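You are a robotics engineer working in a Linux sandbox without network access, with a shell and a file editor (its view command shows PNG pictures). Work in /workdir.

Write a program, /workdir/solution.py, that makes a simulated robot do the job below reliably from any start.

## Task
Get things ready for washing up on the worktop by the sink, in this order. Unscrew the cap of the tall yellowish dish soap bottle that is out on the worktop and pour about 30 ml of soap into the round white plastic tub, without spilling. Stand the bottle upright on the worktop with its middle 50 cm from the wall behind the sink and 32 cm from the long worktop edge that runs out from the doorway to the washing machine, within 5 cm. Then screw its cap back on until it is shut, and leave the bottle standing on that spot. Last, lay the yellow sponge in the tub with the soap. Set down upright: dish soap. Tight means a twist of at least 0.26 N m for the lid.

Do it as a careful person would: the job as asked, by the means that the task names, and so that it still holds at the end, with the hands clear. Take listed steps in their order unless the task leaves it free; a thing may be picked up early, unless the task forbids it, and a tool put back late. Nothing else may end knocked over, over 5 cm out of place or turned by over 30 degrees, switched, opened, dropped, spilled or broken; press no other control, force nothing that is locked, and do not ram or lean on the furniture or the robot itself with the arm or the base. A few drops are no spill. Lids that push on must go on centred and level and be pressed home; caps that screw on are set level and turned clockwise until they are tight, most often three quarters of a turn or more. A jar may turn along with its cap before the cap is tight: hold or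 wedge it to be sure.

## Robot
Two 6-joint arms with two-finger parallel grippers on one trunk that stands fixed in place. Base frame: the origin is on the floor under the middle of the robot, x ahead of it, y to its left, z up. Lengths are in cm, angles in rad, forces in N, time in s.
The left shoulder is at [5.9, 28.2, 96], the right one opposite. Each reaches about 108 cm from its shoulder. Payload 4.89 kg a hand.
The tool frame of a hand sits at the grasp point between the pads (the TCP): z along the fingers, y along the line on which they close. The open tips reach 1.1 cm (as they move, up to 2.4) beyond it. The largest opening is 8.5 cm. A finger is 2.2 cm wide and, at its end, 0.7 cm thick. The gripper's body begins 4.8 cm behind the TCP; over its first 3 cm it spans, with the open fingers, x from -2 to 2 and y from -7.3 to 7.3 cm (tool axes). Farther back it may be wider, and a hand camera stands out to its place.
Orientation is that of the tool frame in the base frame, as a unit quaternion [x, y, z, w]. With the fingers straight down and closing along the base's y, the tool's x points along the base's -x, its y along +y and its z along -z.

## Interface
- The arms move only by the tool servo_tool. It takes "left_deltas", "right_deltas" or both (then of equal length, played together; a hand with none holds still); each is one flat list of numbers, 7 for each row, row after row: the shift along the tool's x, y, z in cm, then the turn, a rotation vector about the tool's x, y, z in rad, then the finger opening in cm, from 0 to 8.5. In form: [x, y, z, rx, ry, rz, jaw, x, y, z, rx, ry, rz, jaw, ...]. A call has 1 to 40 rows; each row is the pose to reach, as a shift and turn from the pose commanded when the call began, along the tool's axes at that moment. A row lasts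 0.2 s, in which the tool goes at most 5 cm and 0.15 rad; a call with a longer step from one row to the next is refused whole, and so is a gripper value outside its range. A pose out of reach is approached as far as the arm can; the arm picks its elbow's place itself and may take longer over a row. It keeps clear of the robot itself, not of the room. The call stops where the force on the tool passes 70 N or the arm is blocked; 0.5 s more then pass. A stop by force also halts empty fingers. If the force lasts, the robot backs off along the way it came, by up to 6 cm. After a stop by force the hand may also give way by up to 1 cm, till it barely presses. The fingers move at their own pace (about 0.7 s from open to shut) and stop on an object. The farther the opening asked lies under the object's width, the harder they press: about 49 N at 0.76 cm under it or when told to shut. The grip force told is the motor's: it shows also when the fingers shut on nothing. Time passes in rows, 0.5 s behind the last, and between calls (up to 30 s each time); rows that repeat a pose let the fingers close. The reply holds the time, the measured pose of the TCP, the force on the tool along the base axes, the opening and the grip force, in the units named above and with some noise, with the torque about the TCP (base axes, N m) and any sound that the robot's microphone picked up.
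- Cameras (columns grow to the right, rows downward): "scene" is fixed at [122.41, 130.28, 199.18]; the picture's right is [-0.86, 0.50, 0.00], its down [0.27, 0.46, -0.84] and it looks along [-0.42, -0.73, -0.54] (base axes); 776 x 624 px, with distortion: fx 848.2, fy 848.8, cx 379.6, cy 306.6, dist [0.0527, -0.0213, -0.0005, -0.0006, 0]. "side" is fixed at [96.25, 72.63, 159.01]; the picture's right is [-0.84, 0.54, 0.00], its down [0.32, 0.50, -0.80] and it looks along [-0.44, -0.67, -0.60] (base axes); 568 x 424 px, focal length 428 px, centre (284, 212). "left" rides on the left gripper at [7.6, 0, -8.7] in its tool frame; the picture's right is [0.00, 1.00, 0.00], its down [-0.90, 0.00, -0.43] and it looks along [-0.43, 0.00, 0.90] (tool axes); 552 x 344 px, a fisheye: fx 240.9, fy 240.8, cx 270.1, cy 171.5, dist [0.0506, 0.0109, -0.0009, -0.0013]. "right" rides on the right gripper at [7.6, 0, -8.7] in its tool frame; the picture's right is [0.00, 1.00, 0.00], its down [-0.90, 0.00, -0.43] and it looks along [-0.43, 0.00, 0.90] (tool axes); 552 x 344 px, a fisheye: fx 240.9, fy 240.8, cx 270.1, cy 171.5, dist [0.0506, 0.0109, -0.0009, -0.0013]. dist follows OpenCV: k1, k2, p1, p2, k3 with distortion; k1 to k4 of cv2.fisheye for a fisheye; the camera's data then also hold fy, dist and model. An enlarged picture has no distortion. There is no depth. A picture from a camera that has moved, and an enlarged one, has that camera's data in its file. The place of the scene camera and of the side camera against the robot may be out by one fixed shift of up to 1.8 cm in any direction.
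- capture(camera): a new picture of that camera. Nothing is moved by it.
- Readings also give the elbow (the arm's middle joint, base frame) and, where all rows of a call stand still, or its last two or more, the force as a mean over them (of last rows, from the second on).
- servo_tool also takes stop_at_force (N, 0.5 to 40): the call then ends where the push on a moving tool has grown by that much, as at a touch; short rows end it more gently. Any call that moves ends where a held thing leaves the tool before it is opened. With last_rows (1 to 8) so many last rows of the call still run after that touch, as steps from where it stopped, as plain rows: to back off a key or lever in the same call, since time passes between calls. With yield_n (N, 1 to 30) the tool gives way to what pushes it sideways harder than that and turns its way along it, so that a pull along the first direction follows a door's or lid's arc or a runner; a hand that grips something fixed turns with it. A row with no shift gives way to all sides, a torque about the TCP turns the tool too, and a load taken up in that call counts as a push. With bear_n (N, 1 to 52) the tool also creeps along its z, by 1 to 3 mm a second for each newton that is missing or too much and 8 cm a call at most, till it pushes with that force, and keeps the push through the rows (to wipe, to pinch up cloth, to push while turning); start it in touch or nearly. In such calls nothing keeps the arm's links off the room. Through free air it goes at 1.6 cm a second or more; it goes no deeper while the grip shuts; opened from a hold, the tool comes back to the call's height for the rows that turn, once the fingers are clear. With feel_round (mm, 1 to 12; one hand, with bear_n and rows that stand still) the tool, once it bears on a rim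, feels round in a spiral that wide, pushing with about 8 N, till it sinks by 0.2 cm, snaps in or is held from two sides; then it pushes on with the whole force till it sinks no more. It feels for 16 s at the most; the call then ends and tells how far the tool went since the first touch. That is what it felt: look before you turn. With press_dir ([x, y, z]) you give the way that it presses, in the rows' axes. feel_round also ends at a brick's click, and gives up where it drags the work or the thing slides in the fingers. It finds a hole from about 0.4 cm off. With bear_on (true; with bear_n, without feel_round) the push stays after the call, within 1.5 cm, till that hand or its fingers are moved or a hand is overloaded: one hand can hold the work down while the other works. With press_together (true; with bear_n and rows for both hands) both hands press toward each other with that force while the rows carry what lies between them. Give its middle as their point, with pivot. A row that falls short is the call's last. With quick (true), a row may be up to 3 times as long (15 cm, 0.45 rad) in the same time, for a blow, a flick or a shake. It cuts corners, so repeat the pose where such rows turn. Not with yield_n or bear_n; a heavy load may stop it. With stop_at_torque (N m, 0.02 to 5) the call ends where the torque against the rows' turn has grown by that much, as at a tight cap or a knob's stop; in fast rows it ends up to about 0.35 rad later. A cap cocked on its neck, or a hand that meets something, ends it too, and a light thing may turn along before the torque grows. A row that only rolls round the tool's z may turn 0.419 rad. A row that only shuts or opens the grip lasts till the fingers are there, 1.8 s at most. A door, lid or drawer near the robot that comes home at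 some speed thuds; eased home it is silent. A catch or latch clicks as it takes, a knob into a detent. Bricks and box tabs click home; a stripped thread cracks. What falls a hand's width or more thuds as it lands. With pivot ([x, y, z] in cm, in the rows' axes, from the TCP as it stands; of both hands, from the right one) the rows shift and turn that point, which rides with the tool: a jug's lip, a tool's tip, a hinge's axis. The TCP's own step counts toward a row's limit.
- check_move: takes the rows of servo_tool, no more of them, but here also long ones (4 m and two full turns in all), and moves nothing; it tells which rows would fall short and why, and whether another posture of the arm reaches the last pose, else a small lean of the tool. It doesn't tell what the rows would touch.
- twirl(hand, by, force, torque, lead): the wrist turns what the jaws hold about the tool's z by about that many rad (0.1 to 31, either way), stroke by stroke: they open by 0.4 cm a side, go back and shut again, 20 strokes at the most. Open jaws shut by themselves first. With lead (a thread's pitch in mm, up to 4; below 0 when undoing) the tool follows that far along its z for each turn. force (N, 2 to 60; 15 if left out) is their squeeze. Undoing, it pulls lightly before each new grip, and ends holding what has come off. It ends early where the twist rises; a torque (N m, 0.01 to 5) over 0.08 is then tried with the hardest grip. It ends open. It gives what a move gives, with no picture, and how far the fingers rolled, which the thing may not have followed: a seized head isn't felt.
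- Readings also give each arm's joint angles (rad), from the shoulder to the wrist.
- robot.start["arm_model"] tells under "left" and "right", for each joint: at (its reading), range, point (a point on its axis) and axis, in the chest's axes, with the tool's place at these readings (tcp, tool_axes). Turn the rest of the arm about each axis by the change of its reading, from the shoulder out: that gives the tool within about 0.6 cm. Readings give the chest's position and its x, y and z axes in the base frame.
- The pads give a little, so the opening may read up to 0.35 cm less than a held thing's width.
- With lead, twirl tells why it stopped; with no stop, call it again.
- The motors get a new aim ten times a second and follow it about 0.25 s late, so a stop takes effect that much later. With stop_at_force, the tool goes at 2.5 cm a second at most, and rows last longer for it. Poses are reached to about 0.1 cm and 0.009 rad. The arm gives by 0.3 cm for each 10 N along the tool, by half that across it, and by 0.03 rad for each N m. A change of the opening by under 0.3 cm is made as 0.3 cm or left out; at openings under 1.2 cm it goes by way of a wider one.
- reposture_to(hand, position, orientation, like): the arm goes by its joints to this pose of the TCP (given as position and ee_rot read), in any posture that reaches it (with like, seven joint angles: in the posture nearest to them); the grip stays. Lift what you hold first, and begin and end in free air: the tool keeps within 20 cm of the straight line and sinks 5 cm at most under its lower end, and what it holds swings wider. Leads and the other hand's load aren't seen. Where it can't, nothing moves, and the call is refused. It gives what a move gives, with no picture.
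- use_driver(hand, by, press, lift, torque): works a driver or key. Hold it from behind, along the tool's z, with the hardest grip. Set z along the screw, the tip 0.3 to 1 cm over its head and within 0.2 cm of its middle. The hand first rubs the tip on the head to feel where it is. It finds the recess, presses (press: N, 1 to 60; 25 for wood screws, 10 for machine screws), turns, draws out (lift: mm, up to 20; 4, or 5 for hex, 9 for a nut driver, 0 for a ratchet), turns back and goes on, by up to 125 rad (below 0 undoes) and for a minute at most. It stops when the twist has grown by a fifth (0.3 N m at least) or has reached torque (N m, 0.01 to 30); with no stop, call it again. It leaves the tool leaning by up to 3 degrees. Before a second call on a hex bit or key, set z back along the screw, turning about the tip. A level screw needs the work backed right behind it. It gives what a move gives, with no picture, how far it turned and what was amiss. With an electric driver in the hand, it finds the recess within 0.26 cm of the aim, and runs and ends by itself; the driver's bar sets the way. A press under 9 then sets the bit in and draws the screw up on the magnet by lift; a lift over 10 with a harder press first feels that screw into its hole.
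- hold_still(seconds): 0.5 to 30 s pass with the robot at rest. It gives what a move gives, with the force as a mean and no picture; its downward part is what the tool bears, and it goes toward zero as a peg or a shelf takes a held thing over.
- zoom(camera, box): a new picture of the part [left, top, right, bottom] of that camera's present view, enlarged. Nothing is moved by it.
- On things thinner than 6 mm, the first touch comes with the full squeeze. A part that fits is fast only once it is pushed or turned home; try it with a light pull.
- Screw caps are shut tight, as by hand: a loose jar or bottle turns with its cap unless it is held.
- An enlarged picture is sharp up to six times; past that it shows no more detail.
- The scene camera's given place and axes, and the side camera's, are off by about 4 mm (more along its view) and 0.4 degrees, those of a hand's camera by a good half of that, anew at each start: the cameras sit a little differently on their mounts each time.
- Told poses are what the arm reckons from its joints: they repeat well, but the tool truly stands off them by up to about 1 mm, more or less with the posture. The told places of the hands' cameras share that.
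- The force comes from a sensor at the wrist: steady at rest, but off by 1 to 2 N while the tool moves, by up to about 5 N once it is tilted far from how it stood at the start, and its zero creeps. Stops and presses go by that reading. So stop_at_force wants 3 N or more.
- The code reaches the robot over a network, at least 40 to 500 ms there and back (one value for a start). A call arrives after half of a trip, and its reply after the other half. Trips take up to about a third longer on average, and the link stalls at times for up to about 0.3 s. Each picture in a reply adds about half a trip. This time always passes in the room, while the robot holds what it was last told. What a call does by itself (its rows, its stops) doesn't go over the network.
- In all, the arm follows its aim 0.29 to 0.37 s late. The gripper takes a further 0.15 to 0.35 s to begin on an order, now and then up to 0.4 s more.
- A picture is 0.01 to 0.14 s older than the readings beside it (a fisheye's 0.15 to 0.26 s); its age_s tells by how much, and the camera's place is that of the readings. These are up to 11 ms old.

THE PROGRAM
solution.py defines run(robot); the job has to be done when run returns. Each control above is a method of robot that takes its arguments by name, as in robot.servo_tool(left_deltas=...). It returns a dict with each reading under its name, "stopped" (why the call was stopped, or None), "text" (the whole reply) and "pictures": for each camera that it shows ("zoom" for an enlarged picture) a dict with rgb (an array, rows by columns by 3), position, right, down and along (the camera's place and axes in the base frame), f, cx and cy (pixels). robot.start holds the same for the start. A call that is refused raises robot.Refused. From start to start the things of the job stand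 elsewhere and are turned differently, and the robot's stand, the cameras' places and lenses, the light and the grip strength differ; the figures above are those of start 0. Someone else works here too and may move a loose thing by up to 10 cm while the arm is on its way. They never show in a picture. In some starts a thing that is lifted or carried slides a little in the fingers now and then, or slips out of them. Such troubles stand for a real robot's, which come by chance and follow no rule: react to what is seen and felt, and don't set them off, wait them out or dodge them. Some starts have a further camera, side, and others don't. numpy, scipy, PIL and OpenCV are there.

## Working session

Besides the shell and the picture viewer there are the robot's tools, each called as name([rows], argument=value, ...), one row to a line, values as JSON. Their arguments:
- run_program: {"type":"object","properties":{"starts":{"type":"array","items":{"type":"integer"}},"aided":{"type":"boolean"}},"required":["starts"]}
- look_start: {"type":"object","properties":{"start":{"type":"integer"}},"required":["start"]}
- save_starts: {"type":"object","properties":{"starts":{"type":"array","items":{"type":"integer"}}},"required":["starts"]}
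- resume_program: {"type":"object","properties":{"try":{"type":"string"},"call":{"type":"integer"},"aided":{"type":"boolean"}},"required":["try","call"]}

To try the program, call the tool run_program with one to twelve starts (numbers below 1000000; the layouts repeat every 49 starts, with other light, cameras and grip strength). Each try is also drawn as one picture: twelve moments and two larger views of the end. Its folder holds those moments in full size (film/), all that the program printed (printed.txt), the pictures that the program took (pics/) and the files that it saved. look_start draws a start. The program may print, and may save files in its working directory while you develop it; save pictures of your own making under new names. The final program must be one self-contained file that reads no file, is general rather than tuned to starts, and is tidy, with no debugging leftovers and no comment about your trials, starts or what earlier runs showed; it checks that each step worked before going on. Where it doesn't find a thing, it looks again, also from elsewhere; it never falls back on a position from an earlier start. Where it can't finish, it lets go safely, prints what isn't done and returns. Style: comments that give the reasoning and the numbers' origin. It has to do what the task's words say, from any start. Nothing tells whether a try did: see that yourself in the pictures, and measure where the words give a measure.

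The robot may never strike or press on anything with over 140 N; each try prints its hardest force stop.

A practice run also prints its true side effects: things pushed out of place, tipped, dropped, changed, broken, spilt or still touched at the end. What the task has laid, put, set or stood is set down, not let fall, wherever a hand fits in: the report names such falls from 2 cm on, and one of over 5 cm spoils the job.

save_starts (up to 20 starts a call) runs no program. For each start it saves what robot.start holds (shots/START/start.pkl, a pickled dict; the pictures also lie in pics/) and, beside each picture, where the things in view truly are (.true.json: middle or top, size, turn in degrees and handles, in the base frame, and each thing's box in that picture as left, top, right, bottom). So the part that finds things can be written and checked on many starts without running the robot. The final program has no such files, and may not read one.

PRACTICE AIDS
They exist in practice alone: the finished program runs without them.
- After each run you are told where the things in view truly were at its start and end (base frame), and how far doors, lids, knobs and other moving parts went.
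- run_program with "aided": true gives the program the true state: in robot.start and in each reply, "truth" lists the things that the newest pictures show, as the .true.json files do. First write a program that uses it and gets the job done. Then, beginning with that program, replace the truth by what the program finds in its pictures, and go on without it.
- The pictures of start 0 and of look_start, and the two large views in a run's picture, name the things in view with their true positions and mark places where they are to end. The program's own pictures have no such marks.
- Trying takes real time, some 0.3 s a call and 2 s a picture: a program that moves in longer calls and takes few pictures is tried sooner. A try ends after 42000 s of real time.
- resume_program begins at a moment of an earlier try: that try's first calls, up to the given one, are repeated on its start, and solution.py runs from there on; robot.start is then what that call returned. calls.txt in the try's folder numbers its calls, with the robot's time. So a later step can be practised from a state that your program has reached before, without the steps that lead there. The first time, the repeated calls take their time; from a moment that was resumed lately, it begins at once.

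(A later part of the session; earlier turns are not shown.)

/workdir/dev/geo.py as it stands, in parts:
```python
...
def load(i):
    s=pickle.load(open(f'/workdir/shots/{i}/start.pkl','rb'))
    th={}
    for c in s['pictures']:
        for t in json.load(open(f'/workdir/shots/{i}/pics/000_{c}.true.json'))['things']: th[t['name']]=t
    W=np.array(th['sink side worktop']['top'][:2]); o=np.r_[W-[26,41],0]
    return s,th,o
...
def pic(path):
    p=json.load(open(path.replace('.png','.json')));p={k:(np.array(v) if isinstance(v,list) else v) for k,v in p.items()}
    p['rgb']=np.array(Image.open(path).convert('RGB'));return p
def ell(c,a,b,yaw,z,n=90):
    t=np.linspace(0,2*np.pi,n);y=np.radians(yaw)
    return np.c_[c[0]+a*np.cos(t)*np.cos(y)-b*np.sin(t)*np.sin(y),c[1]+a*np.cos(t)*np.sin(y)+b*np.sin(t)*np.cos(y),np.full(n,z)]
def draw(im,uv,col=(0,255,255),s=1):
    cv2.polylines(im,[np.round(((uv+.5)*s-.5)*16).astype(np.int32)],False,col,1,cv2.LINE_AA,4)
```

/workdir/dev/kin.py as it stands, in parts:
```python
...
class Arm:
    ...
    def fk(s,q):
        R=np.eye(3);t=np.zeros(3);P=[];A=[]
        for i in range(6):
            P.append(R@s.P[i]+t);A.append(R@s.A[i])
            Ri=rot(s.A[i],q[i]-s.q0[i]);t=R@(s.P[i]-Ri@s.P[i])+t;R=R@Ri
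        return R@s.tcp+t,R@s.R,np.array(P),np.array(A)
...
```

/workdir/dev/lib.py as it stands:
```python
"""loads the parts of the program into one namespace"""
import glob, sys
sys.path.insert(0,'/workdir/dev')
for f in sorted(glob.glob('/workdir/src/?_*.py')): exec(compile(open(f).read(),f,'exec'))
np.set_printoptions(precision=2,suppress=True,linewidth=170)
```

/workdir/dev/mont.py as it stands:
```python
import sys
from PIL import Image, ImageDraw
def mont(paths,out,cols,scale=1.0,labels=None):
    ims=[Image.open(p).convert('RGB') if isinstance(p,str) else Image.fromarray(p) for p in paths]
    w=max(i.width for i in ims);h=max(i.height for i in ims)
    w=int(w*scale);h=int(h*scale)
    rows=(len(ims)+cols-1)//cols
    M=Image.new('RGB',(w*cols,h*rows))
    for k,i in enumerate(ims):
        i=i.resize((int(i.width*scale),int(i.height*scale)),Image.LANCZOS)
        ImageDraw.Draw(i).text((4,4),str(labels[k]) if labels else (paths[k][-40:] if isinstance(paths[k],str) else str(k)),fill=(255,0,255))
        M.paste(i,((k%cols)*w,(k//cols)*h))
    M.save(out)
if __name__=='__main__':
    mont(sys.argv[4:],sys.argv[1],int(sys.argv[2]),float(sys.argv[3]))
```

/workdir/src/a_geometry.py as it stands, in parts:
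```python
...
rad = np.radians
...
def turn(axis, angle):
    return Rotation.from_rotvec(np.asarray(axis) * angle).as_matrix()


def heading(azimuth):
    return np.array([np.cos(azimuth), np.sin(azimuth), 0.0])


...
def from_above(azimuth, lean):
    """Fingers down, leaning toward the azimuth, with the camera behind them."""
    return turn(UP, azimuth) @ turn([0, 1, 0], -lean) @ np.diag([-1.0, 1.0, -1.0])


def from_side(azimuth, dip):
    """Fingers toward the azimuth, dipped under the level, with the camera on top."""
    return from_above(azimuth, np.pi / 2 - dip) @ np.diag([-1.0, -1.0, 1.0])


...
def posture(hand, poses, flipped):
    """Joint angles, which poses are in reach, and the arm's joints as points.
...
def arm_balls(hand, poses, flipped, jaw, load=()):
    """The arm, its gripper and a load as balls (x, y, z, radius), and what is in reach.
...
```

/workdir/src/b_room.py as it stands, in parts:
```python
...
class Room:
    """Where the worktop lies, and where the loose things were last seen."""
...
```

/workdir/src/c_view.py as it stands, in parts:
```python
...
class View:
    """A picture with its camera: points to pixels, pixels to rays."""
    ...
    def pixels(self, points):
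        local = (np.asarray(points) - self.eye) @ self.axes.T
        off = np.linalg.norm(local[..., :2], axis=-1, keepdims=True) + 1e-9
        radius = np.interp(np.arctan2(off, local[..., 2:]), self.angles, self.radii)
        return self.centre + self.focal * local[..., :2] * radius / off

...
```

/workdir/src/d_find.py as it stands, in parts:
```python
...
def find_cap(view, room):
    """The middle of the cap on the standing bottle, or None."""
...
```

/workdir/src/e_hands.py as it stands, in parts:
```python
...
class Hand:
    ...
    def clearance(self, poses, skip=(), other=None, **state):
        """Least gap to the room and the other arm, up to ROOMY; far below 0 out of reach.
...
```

run_program(starts=[0,3,4,11,23,24], aided=true)

```text
start 0: the program crashed; ended at 9 s after 3 calls; force stops 0; side effects: none; picture: runs/013_start0/film.png
truly, at the start (base frame, cm): dish soap middle [76.7, 33.0, 101.0], turned -43.0 degrees; food tub middle [64.0, 3.6, 93.5], turned -30.0 degrees; sink side worktop top [74.0, 6.0, 90.0], turned 180.0 degrees; sponge middle [65.0, -23.5, 93.0]
truly, at the end (base frame, cm): dish soap middle [76.7, 33.0, 101.0], turned -43.0 degrees; food tub middle [64.0, 3.6, 93.5], turned -30.0 degrees; sink side worktop top [74.0, 6.0, 90.0], turned 180.0 degrees; sponge middle [65.0, -23.5, 93.0]
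Traceback (most recent call last):
  File "solution.py", line 503, in run
    L.rest();R.change_wrist(True);print(j.now['text'][-300:]);R.rest()
             ~~~~~~~~~~~~~~^^^^^^
  File "solution.py", line 457, in change_wrist
    raise Trouble("the wrist did not change its posture")
<run_path>.Trouble: the wrist did not change its posture

start 3: the program crashed; ended at 11 s after 3 calls; force stops 0; side effects: none; picture: runs/013_start3/film.png
truly, at the start (base frame, cm): dish soap middle [74.9, 35.1, 101.0], turned 78.0 degrees; food tub middle [59.8, 0.5, 93.5], turned 111.0 degrees; sink side worktop top [74.0, 6.0, 90.0], turned 180.0 degrees; sponge middle [65.0, -23.5, 93.0]; lid middle [74.9, 35.1, 111.5], turned 78.0 degrees
truly, at the end (base frame, cm): dish soap middle [74.9, 35.1, 101.0], turned 78.0 degrees; food tub middle [59.8, 0.5, 93.5], turned 111.0 degrees; sink side worktop top [74.0, 6.0, 90.0], turned 180.0 degrees; sponge middle [65.0, -23.5, 93.0]
Traceback (most recent call last):
  File "solution.py", line 503, in run
    L.rest();R.change_wrist(True);print(j.now['text'][-300:]);R.rest()
             ~~~~~~~~~~~~~~^^^^^^
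  File "solution.py", line 457, in change_wrist
    raise Trouble("the wrist did not change its posture")
<run_path>.Trouble: the wrist did not change its posture

start 4: the program crashed; ended at 20 s after 7 calls; force stops 0; side effects: none; picture: runs/013_start4/film.png
truly, at the start (base frame, cm): dish soap middle [79.4, 29.9, 101.0], turned -139.0 degrees; food tub middle [70.9, 8.8, 93.5], turned 148.0 degrees; sink side worktop top [79.0, -4.0, 90.0], turned 180.0 degrees; sponge middle [70.0, -33.5, 93.0]
truly, at the end (base frame, cm): dish soap middle [79.4, 29.9, 101.0], turned -139.0 degrees; food tub middle [70.9, 8.8, 93.5], turned 148.0 degrees; sink side worktop top [79.0, -4.0, 90.0], turned 180.0 degrees; sponge middle [70.0, -33.5, 93.0]; lid middle [79.4, 29.9, 111.5], turned -139.0 degrees; cleaning cloth middle [68.5, -31.9, 90.7], its own corners [[78.4, -20.7, 90.4], [76.1, -26.3, 90.8], [66.7, -42.4, 90.2], [76.9, -41.4, 90.3]], 60% lying open
e: [1.3, -5.5, 3.9]
right_torque: [-0.5, 0.06, 0.3]
right_gripper_width: 8.51
right_grip_force: 0.1
right_joint angles: [0.325, -0.077, 0.0, 1.71, 0.07, -0.501, 0.005]
right_elbow: [2.7, -42.41, 138.4]
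chest position: [0.01, -0.0, 96.0]
chest axes: [[1.0, 0.0, 0.0], [0.0, 1.0, 0.0], [0.0, 0.0, 1.0]]
cap None
Traceback (most recent call last):
  File "solution.py", line 510, in run
    L.travel(watching(at(B,CAP_Z),az,rad(-8),20))
    ~~~~~~~~^^^^^^^^^^^^^^^^^^^^^^^^^^^^^^^^^^^^^
  File "solution.py", line 437, in travel
    raise Trouble(f"the {self.name} hand has no clear way")
<run_path>.Trouble: the left hand has no clear way

start 11: the program crashed; ended at 10 s after 3 calls; force stops 0; side effects: none; picture: runs/013_start11/film.png
truly, at the start (base frame, cm): dish soap middle [76.6, 35.1, 101.0], turned 59.0 degrees; food tub middle [94.1, 9.9, 93.5], turned -41.0 degrees; sink side worktop top [74.0, 6.0, 90.0], turned 180.0 degrees; sponge middle [65.0, -23.5, 93.0]; cleaning cloth middle [63.5, -21.9, 90.7], its own corners [[73.4, -10.7, 90.4], [71.1, -16.3, 90.8], [61.7, -32.4, 90.2], [71.9, -31.3, 90.3]], 60% lying open
truly, at the end (base frame, cm): dish soap middle [76.6, 35.1, 101.0], turned 59.0 degrees; food tub middle [94.1, 9.9, 93.5], turned -41.0 degrees; sink side worktop top [74.0, 6.0, 90.0], turned 180.0 degrees; sponge middle [65.0, -23.5, 93.0]
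Traceback (most recent call last):
  File "solution.py", line 503, in run
    L.rest();R.change_wrist(True);print(j.now['text'][-300:]);R.rest()
             ~~~~~~~~~~~~~~^^^^^^
  File "solution.py", line 457, in change_wrist
    raise Trouble("the wrist did not change its posture")
<run_path>.Trouble: the wrist did not change its posture

start 23: the program ran to its end; ended at 36 s after 15 calls; force stops 0; side effects: none; picture: runs/013_start23/film.png
truly, at the start (base frame, cm): dish soap middle [63.0, 29.4, 101.0], turned -22.0 degrees; food tub middle [85.2, -22.9, 93.5], turned 1.0 degrees; sink side worktop top [64.0, -9.0, 90.0], turned 180.0 degrees; sponge middle [55.0, -38.5, 93.0]; lid middle [63.0, 29.4, 111.5], turned -22.0 degrees
truly, at the end (base frame, cm): dish soap middle [63.0, 29.4, 101.0], turned -22.0 degrees; food tub middle [85.2, -22.9, 93.5], turned 1.0 degrees; sink side worktop top [64.0, -9.0, 90.0], turned 180.0 degrees; sponge middle [55.0, -38.5, 93.0]; full kitchen roll middle [69.2, -40.5, 100.7], turned 180.0 degrees; cleaning cloth middle [53.5, -36.9, 90.7], its own corners [[63.4, -25.7, 90.4], [61.1, -31.3, 90.8], [51.7, -47.4, 90.2], [61.9, -46.3, 90.3]], 60% lying open; thin kitchen roll middle [82.4, -36.2, 102.3], turned 180.0 degrees; spray trigger middle [79.4, -47.0, 111.1], turned to -0.0 degrees (shut 0.0, open 20.0); glass cleaner middle [81.7, -45.4, 103.2], turned 35.0 degrees; roll holder middle [80.5, -36.2, 103.7], turned 180.0 degrees
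truly, parts that move: coffee mill crank turns from 0 (shut) to 360 (open) degrees: -0 at the start, -0 to -0 on the way, -0 at the end; citrus press lever turns from 0 (shut) to 76 (open) degrees: -0 at the start, -0 to -0 on the way, -0 at the end; coffee mill drawer slides from 0 (shut) to 75 (open) mm: -0 at the start, -0 to -0 on the way, -0 at the end; spray trigger turns from 0 (shut) to 20 (open) degrees: -0 at the start, -0 to -0 on the way, -0 at the end
 -0.3, 2.6]
right_torque: [-0.39, 0.07, -0.04]
right_gripper_width: 8.53
right_grip_force: 0.2
right_joint angles: [0.325, -0.077, 0.0, 1.709, 0.066, -0.503, 0.002]
right_elbow: [2.71, -42.39, 138.39]
chest position: [0.0, -0.01, 95.99]
chest axes: [[1.0, 0.0, 0.0], [0.0, 1.0, 0.0], [0.0, 0.0, 1.0]]
cap [ 0.16  0.33 10.5 ]
cap [-0.01  0.08 10.5 ]
cap [ 0.02  0.11 10.5 ]
123.40203905105591 34.9

start 24: the program ran to its end; ended at 33 s after 15 calls; force stops 0; side effects: none; picture: runs/013_start24/film.png
truly, at the start (base frame, cm): dish soap middle [62.6, 36.9, 101.0], turned -88.0 degrees; food tub middle [49.7, -6.6, 93.5], turned 108.0 degrees; sink side worktop top [69.0, -14.0, 90.0], turned 180.0 degrees; sponge middle [59.9, -43.5, 93.0]; lid middle [62.6, 36.9, 111.5], turned -88.0 degrees
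truly, at the end (base frame, cm): dish soap middle [62.6, 36.9, 101.0], turned -88.0 degrees; food tub middle [49.7, -6.6, 93.5], turned 108.0 degrees; sink side worktop top [69.0, -14.0, 90.0], turned 180.0 degrees; sponge middle [59.9, -43.5, 93.0]; full kitchen roll middle [74.2, -45.5, 100.7], turned 180.0 degrees; cleaning cloth middle [58.5, -41.9, 90.7], its own corners [[68.4, -30.7, 90.4], [66.1, -36.3, 90.8], [56.7, -52.4, 90.2], [66.9, -51.3, 90.3]], 60% lying open; thin kitchen roll middle [87.4, -41.2, 102.3], turned 180.0 degrees; spray trigger middle [84.4, -52.0, 111.1], turned to -0.0 degrees (shut 0.0, open 20.0); glass cleaner middle [86.7, -50.4, 103.2], turned 35.0 degrees; roll holder middle [85.5, -41.2, 103.7], turned 180.0 degrees
truly, parts that move: coffee mill crank turns from 0 (shut) to 360 (open) degrees: -0 at the start, -0 to -0 on the way, -0 at the end; coffee mill drawer slides from 0 (shut) to 75 (open) mm: -0 at the start, -0 to -0 on the way, -0 at the end; citrus press lever turns from 0 (shut) to 76 (open) degrees: -0 at the start, -0 to -0 on the way, -0 at the end; bread grater crank turns from 0 (shut) to 360 (open) degrees: -0 at the start, -0 to -0 on the way, -0 at the end; spray trigger turns from 0 (shut) to 20 (open) degrees: -0 at the start, -0 to -0 on the way, -0 at the end
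6, 0.1, -0.4]
right_torque: [0.05, 0.04, -0.27]
right_gripper_width: 8.53
right_grip_force: 0.0
right_joint angles: [0.325, -0.075, 0.0, 1.707, 0.063, -0.499, 0.007]
right_elbow: [2.81, -42.29, 138.38]
chest position: [0.01, 0.0, 96.02]
chest axes: [[1.0, 0.0, 0.0], [0.0, 1.0, 0.0], [0.0, 0.0, 1.0]]
cap None
cap [ 0.07  0.17 10.5 ]
cap [ 0.17  0.21 10.5 ]
115.18675971031189 32.9
```

```bash
cd /workdir; cut -c1-400 runs/013_start0/calls.txt; cut -c1-200 runs/013_start23/calls.txt; python3 dev/mont.py /tmp/m.png 4 0.8 runs/013_start23/pics/*.png runs/013_start24/pics/*.png runs/013_start4/pics/*.png; ls runs/013_start23/pics runs/013_start23
```

```text
1 4.1 s servo_tool
2 7.3 s servo_tool
3 9.1 s reposture_to
1 5.0 s servo_tool
2 8.5 s servo_tool
3 12.0 s reposture_to
4 15.3 s servo_tool
5 19.1 s servo_tool
6 19.4 s capture
7 19.9 s zoom
8 24.4 s servo_tool
9 24.7 s capture
10 25.2 s zoom
11 27.7 s servo_tool
12 28.0 s zoom
13 34.9 s servo_tool
14 35.2 s capture
15 35.7 s zoom
runs/013_start23:
calls.txt
film
film.png
pics
printed.txt
solution.py
truth.pkl

runs/013_start23/pics:
000_left.json
000_left.png
000_right.json
000_right.png
000_scene.json
000_scene.png
000_side.json
000_side.png
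009_left.json
009_left.png
010_zoom.json
010_zoom.png
013_left.json
013_left.png
014_zoom.json
014_zoom.png
016_zoom.json
016_zoom.png
019_left.json
019_left.png
020_zoom.json
020_zoom.png
```

View /tmp/m.png

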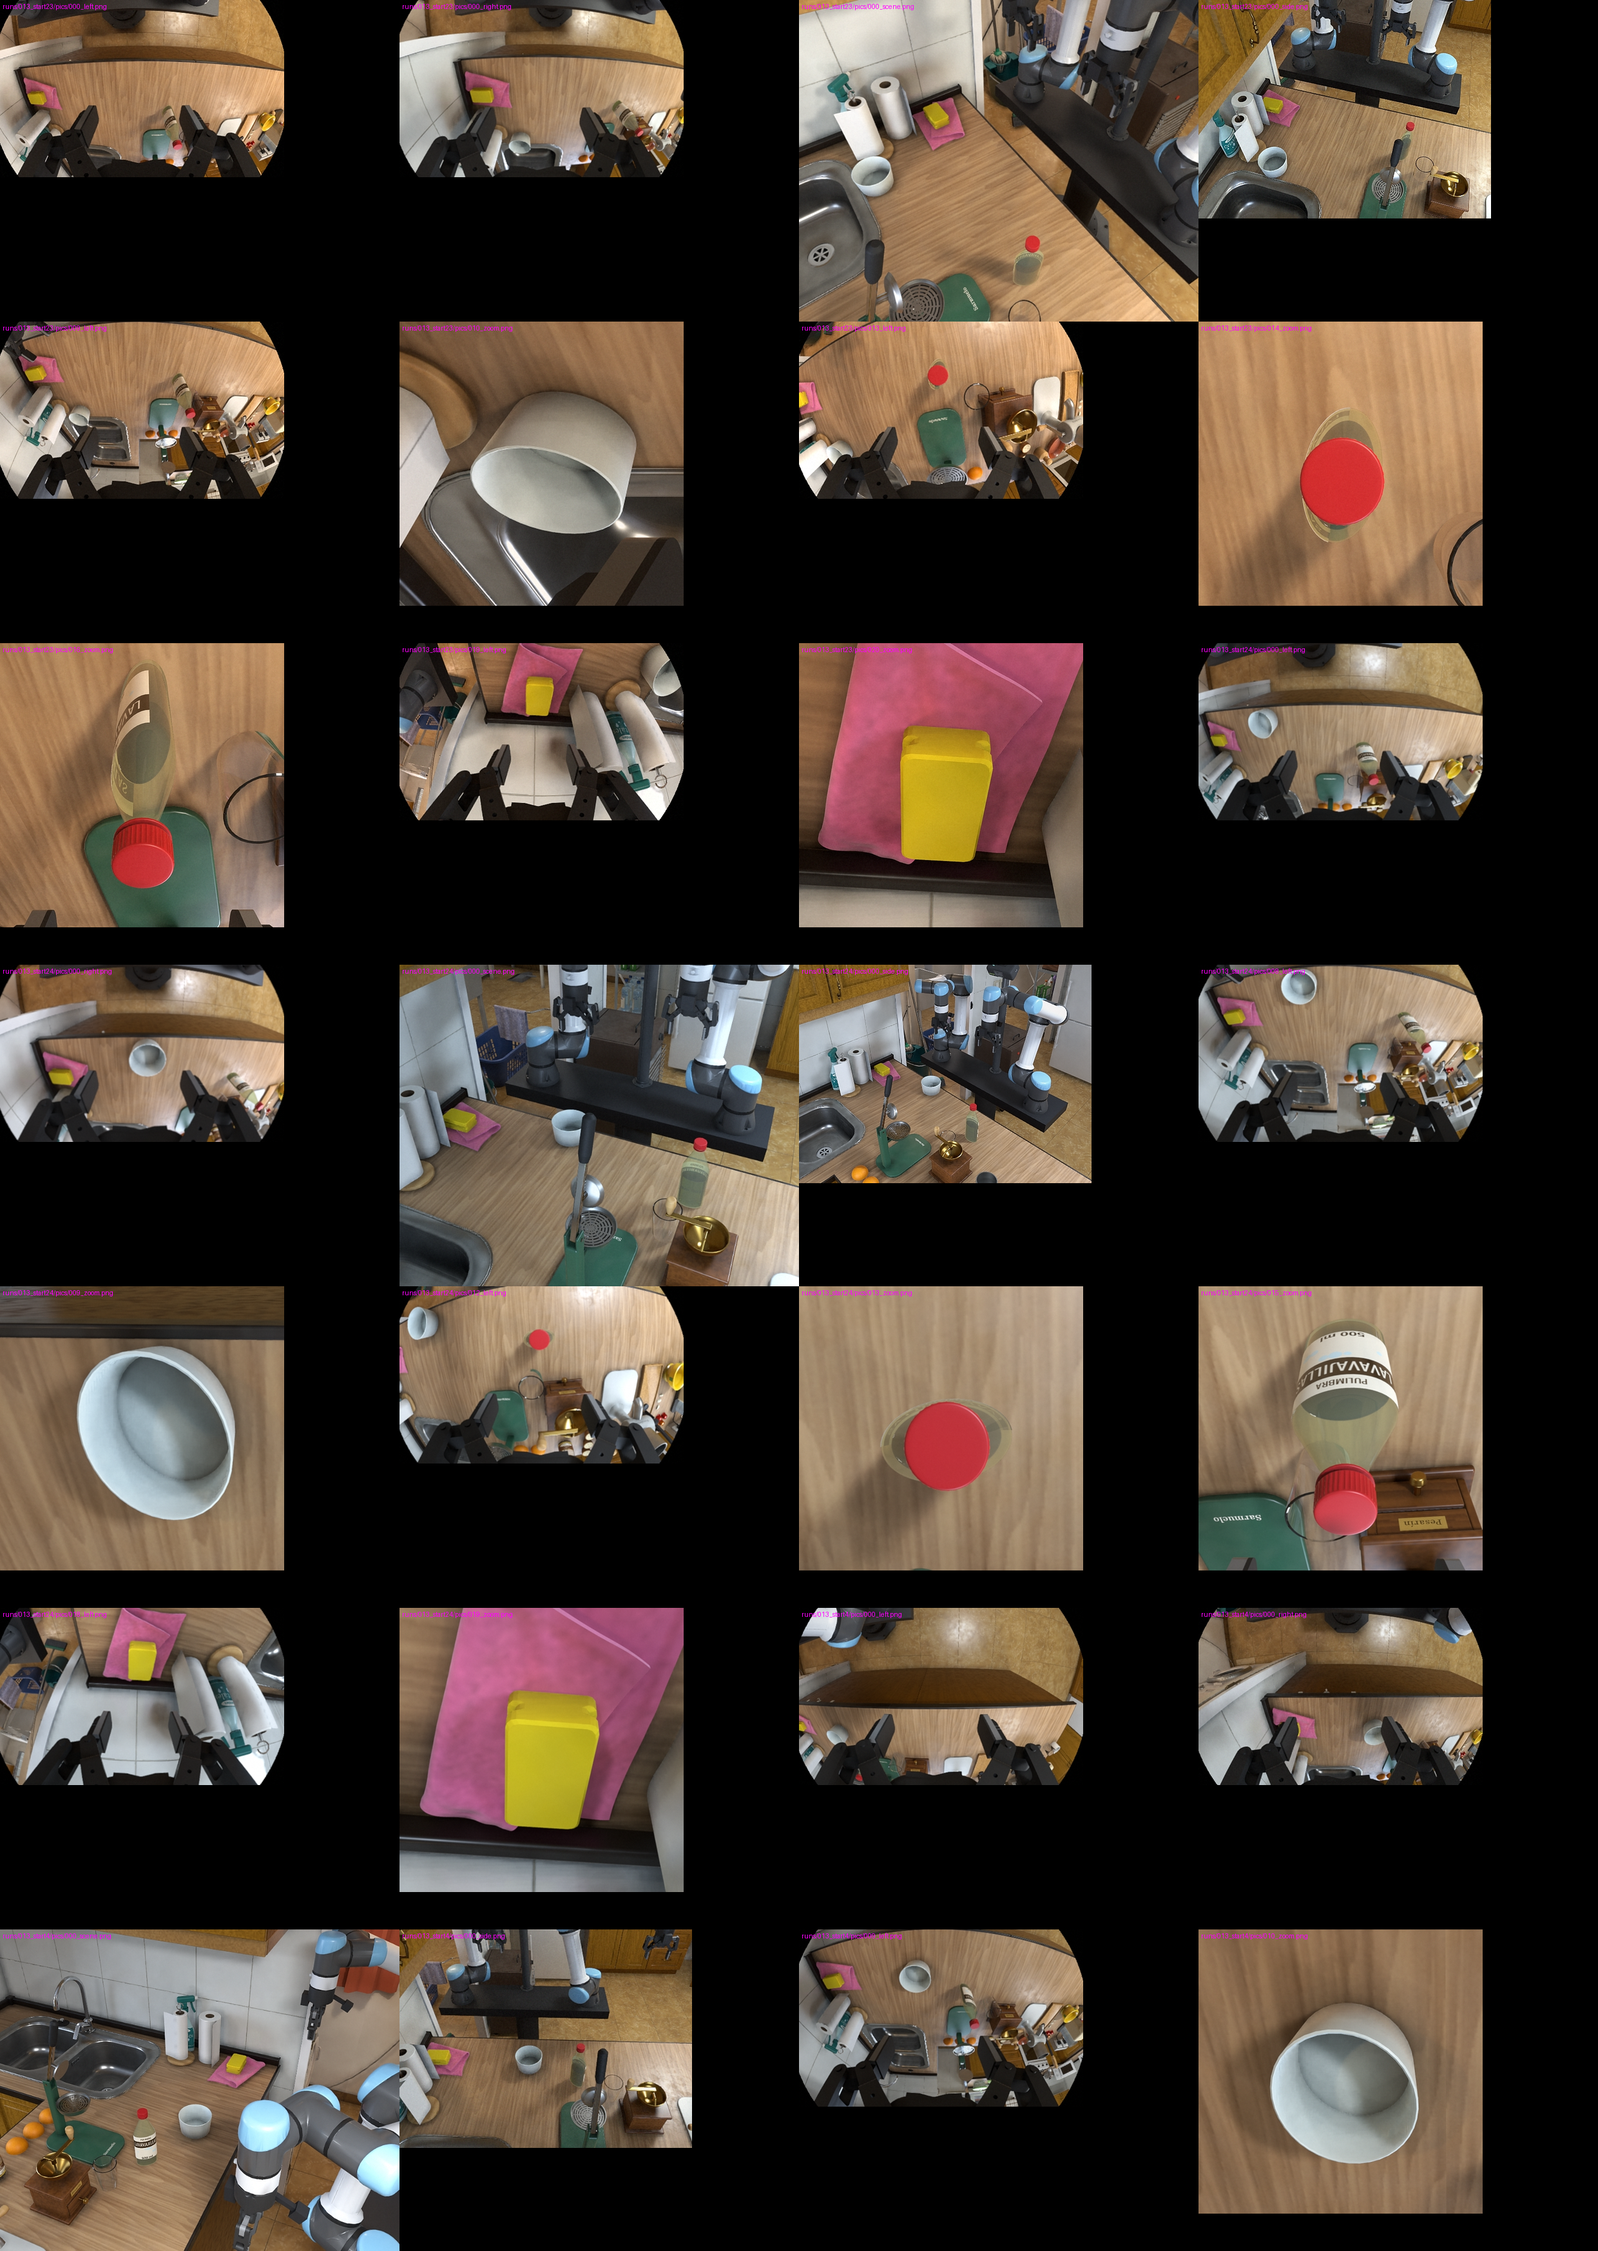

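```bash
cd /workdir && cat > /tmp/t.py <<'E'
import sys; sys.path.insert(0,'/workdir/dev')
from lib import *
import geo,pickle; from mont import mont
ims=[]
for r,f in (('013_start23','016'),('013_start24','015')):
    T=pickle.load(open(f'runs/{r}/truth.pkl','rb'));p=geo.pic(f'runs/{r}/pics/{f}_zoom.png');v=View(p)
    B=np.array(T['dish soap']['centre']);c=find_cap(v,Room(np.array(T['sink side worktop']['top'])-[26,41,90],0));print(c-B)
    im=cv2.resize(p['rgb'],None,fx=1.6,fy=1.6,interpolation=cv2.INTER_CUBIC)
    for a,b,z in((3.6,2.15,90.2),(3.6,2.15,104),(1.3,1.3,109.5),(1.6,1.6,112.3),(1.6,1.6,110.7)):
        geo.draw(im,v.pixels(geo.ell(c,a,b,T['dish soap']['yaw'],z)),s=1.6)
    ims.append(im)
for r,f in (('013_start23','010'),('013_start24','009')):
    T=pickle.load(open(f'runs/{r}/truth.pkl','rb'));p=geo.pic(f'runs/{r}/pics/{f}_zoom.png');v=View(p)
    B=np.array(T['food tub']['centre'])
    im=cv2.resize(p['rgb'],None,fx=1.6,fy=1.6,interpolation=cv2.INTER_CUBIC)
    for a,b,z in((5.85,5.85,97),(5,5,90)):
        geo.draw(im,v.pixels(geo.ell(B,a,b,0,z)),s=1.6)
    ims.append(im)
mont(ims,'/tmp/m.png',2,1)
import kin
s,th,o=geo.load(0);A=kin.Arm(s['arm_model']['right']);room=Room(o,0)
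a=(np.array([24.,9,126]),turn(heading(rad(30)),rad(55))@from_above(rad(30),0))
b=(np.array([28.,12,126]),from_side(rad(92),rad(0)))
q0=posture('right',[a],False);q1=posture('right',[b],True);print(q0[:2],q1[:2])
print(room.clearance(arm_balls('right',[a],False,8.5)[0]),room.clearance(arm_balls('right',[b],True,8.5)[0]))
for t in np.linspace(0,1,5):
    p,R,P,_=A.fk(q0[0][0]*(1-t)+q1[0][0]*t);print(p,np.linalg.norm(p-a[0]*(1-t)-b[0]*t).round(1),P[3])
E
python3 /tmp/t.py
```

```text
[ 0.02  0.11 10.5 ]
[ 0.17  0.21 10.5 ]
(array([[ 0.57, -0.17,  1.71,  1.6 ,  0.61,  0.08]]), array([ True])) (array([[ 0.55, -0.1 ,  1.72,  0.06, -0.52, -0.  ]]), array([ True]))
-0.7999999999999998 -0.7999999999999998
[ 23.99   9.   126.  ] 0.0 [ 32.37 -24.25 139.22]
[ 19.81   9.78 127.69] 5.5 [ 33.18 -23.91 138.44]
[ 19.85  11.1  129.97] 7.3 [ 33.97 -23.59 137.64]
[ 23.36  12.32 129.9 ] 5.4 [ 34.74 -23.29 136.83]
[ 28.    12.01 126.01] 0.0 [ 35.51 -23.   136.01]
```

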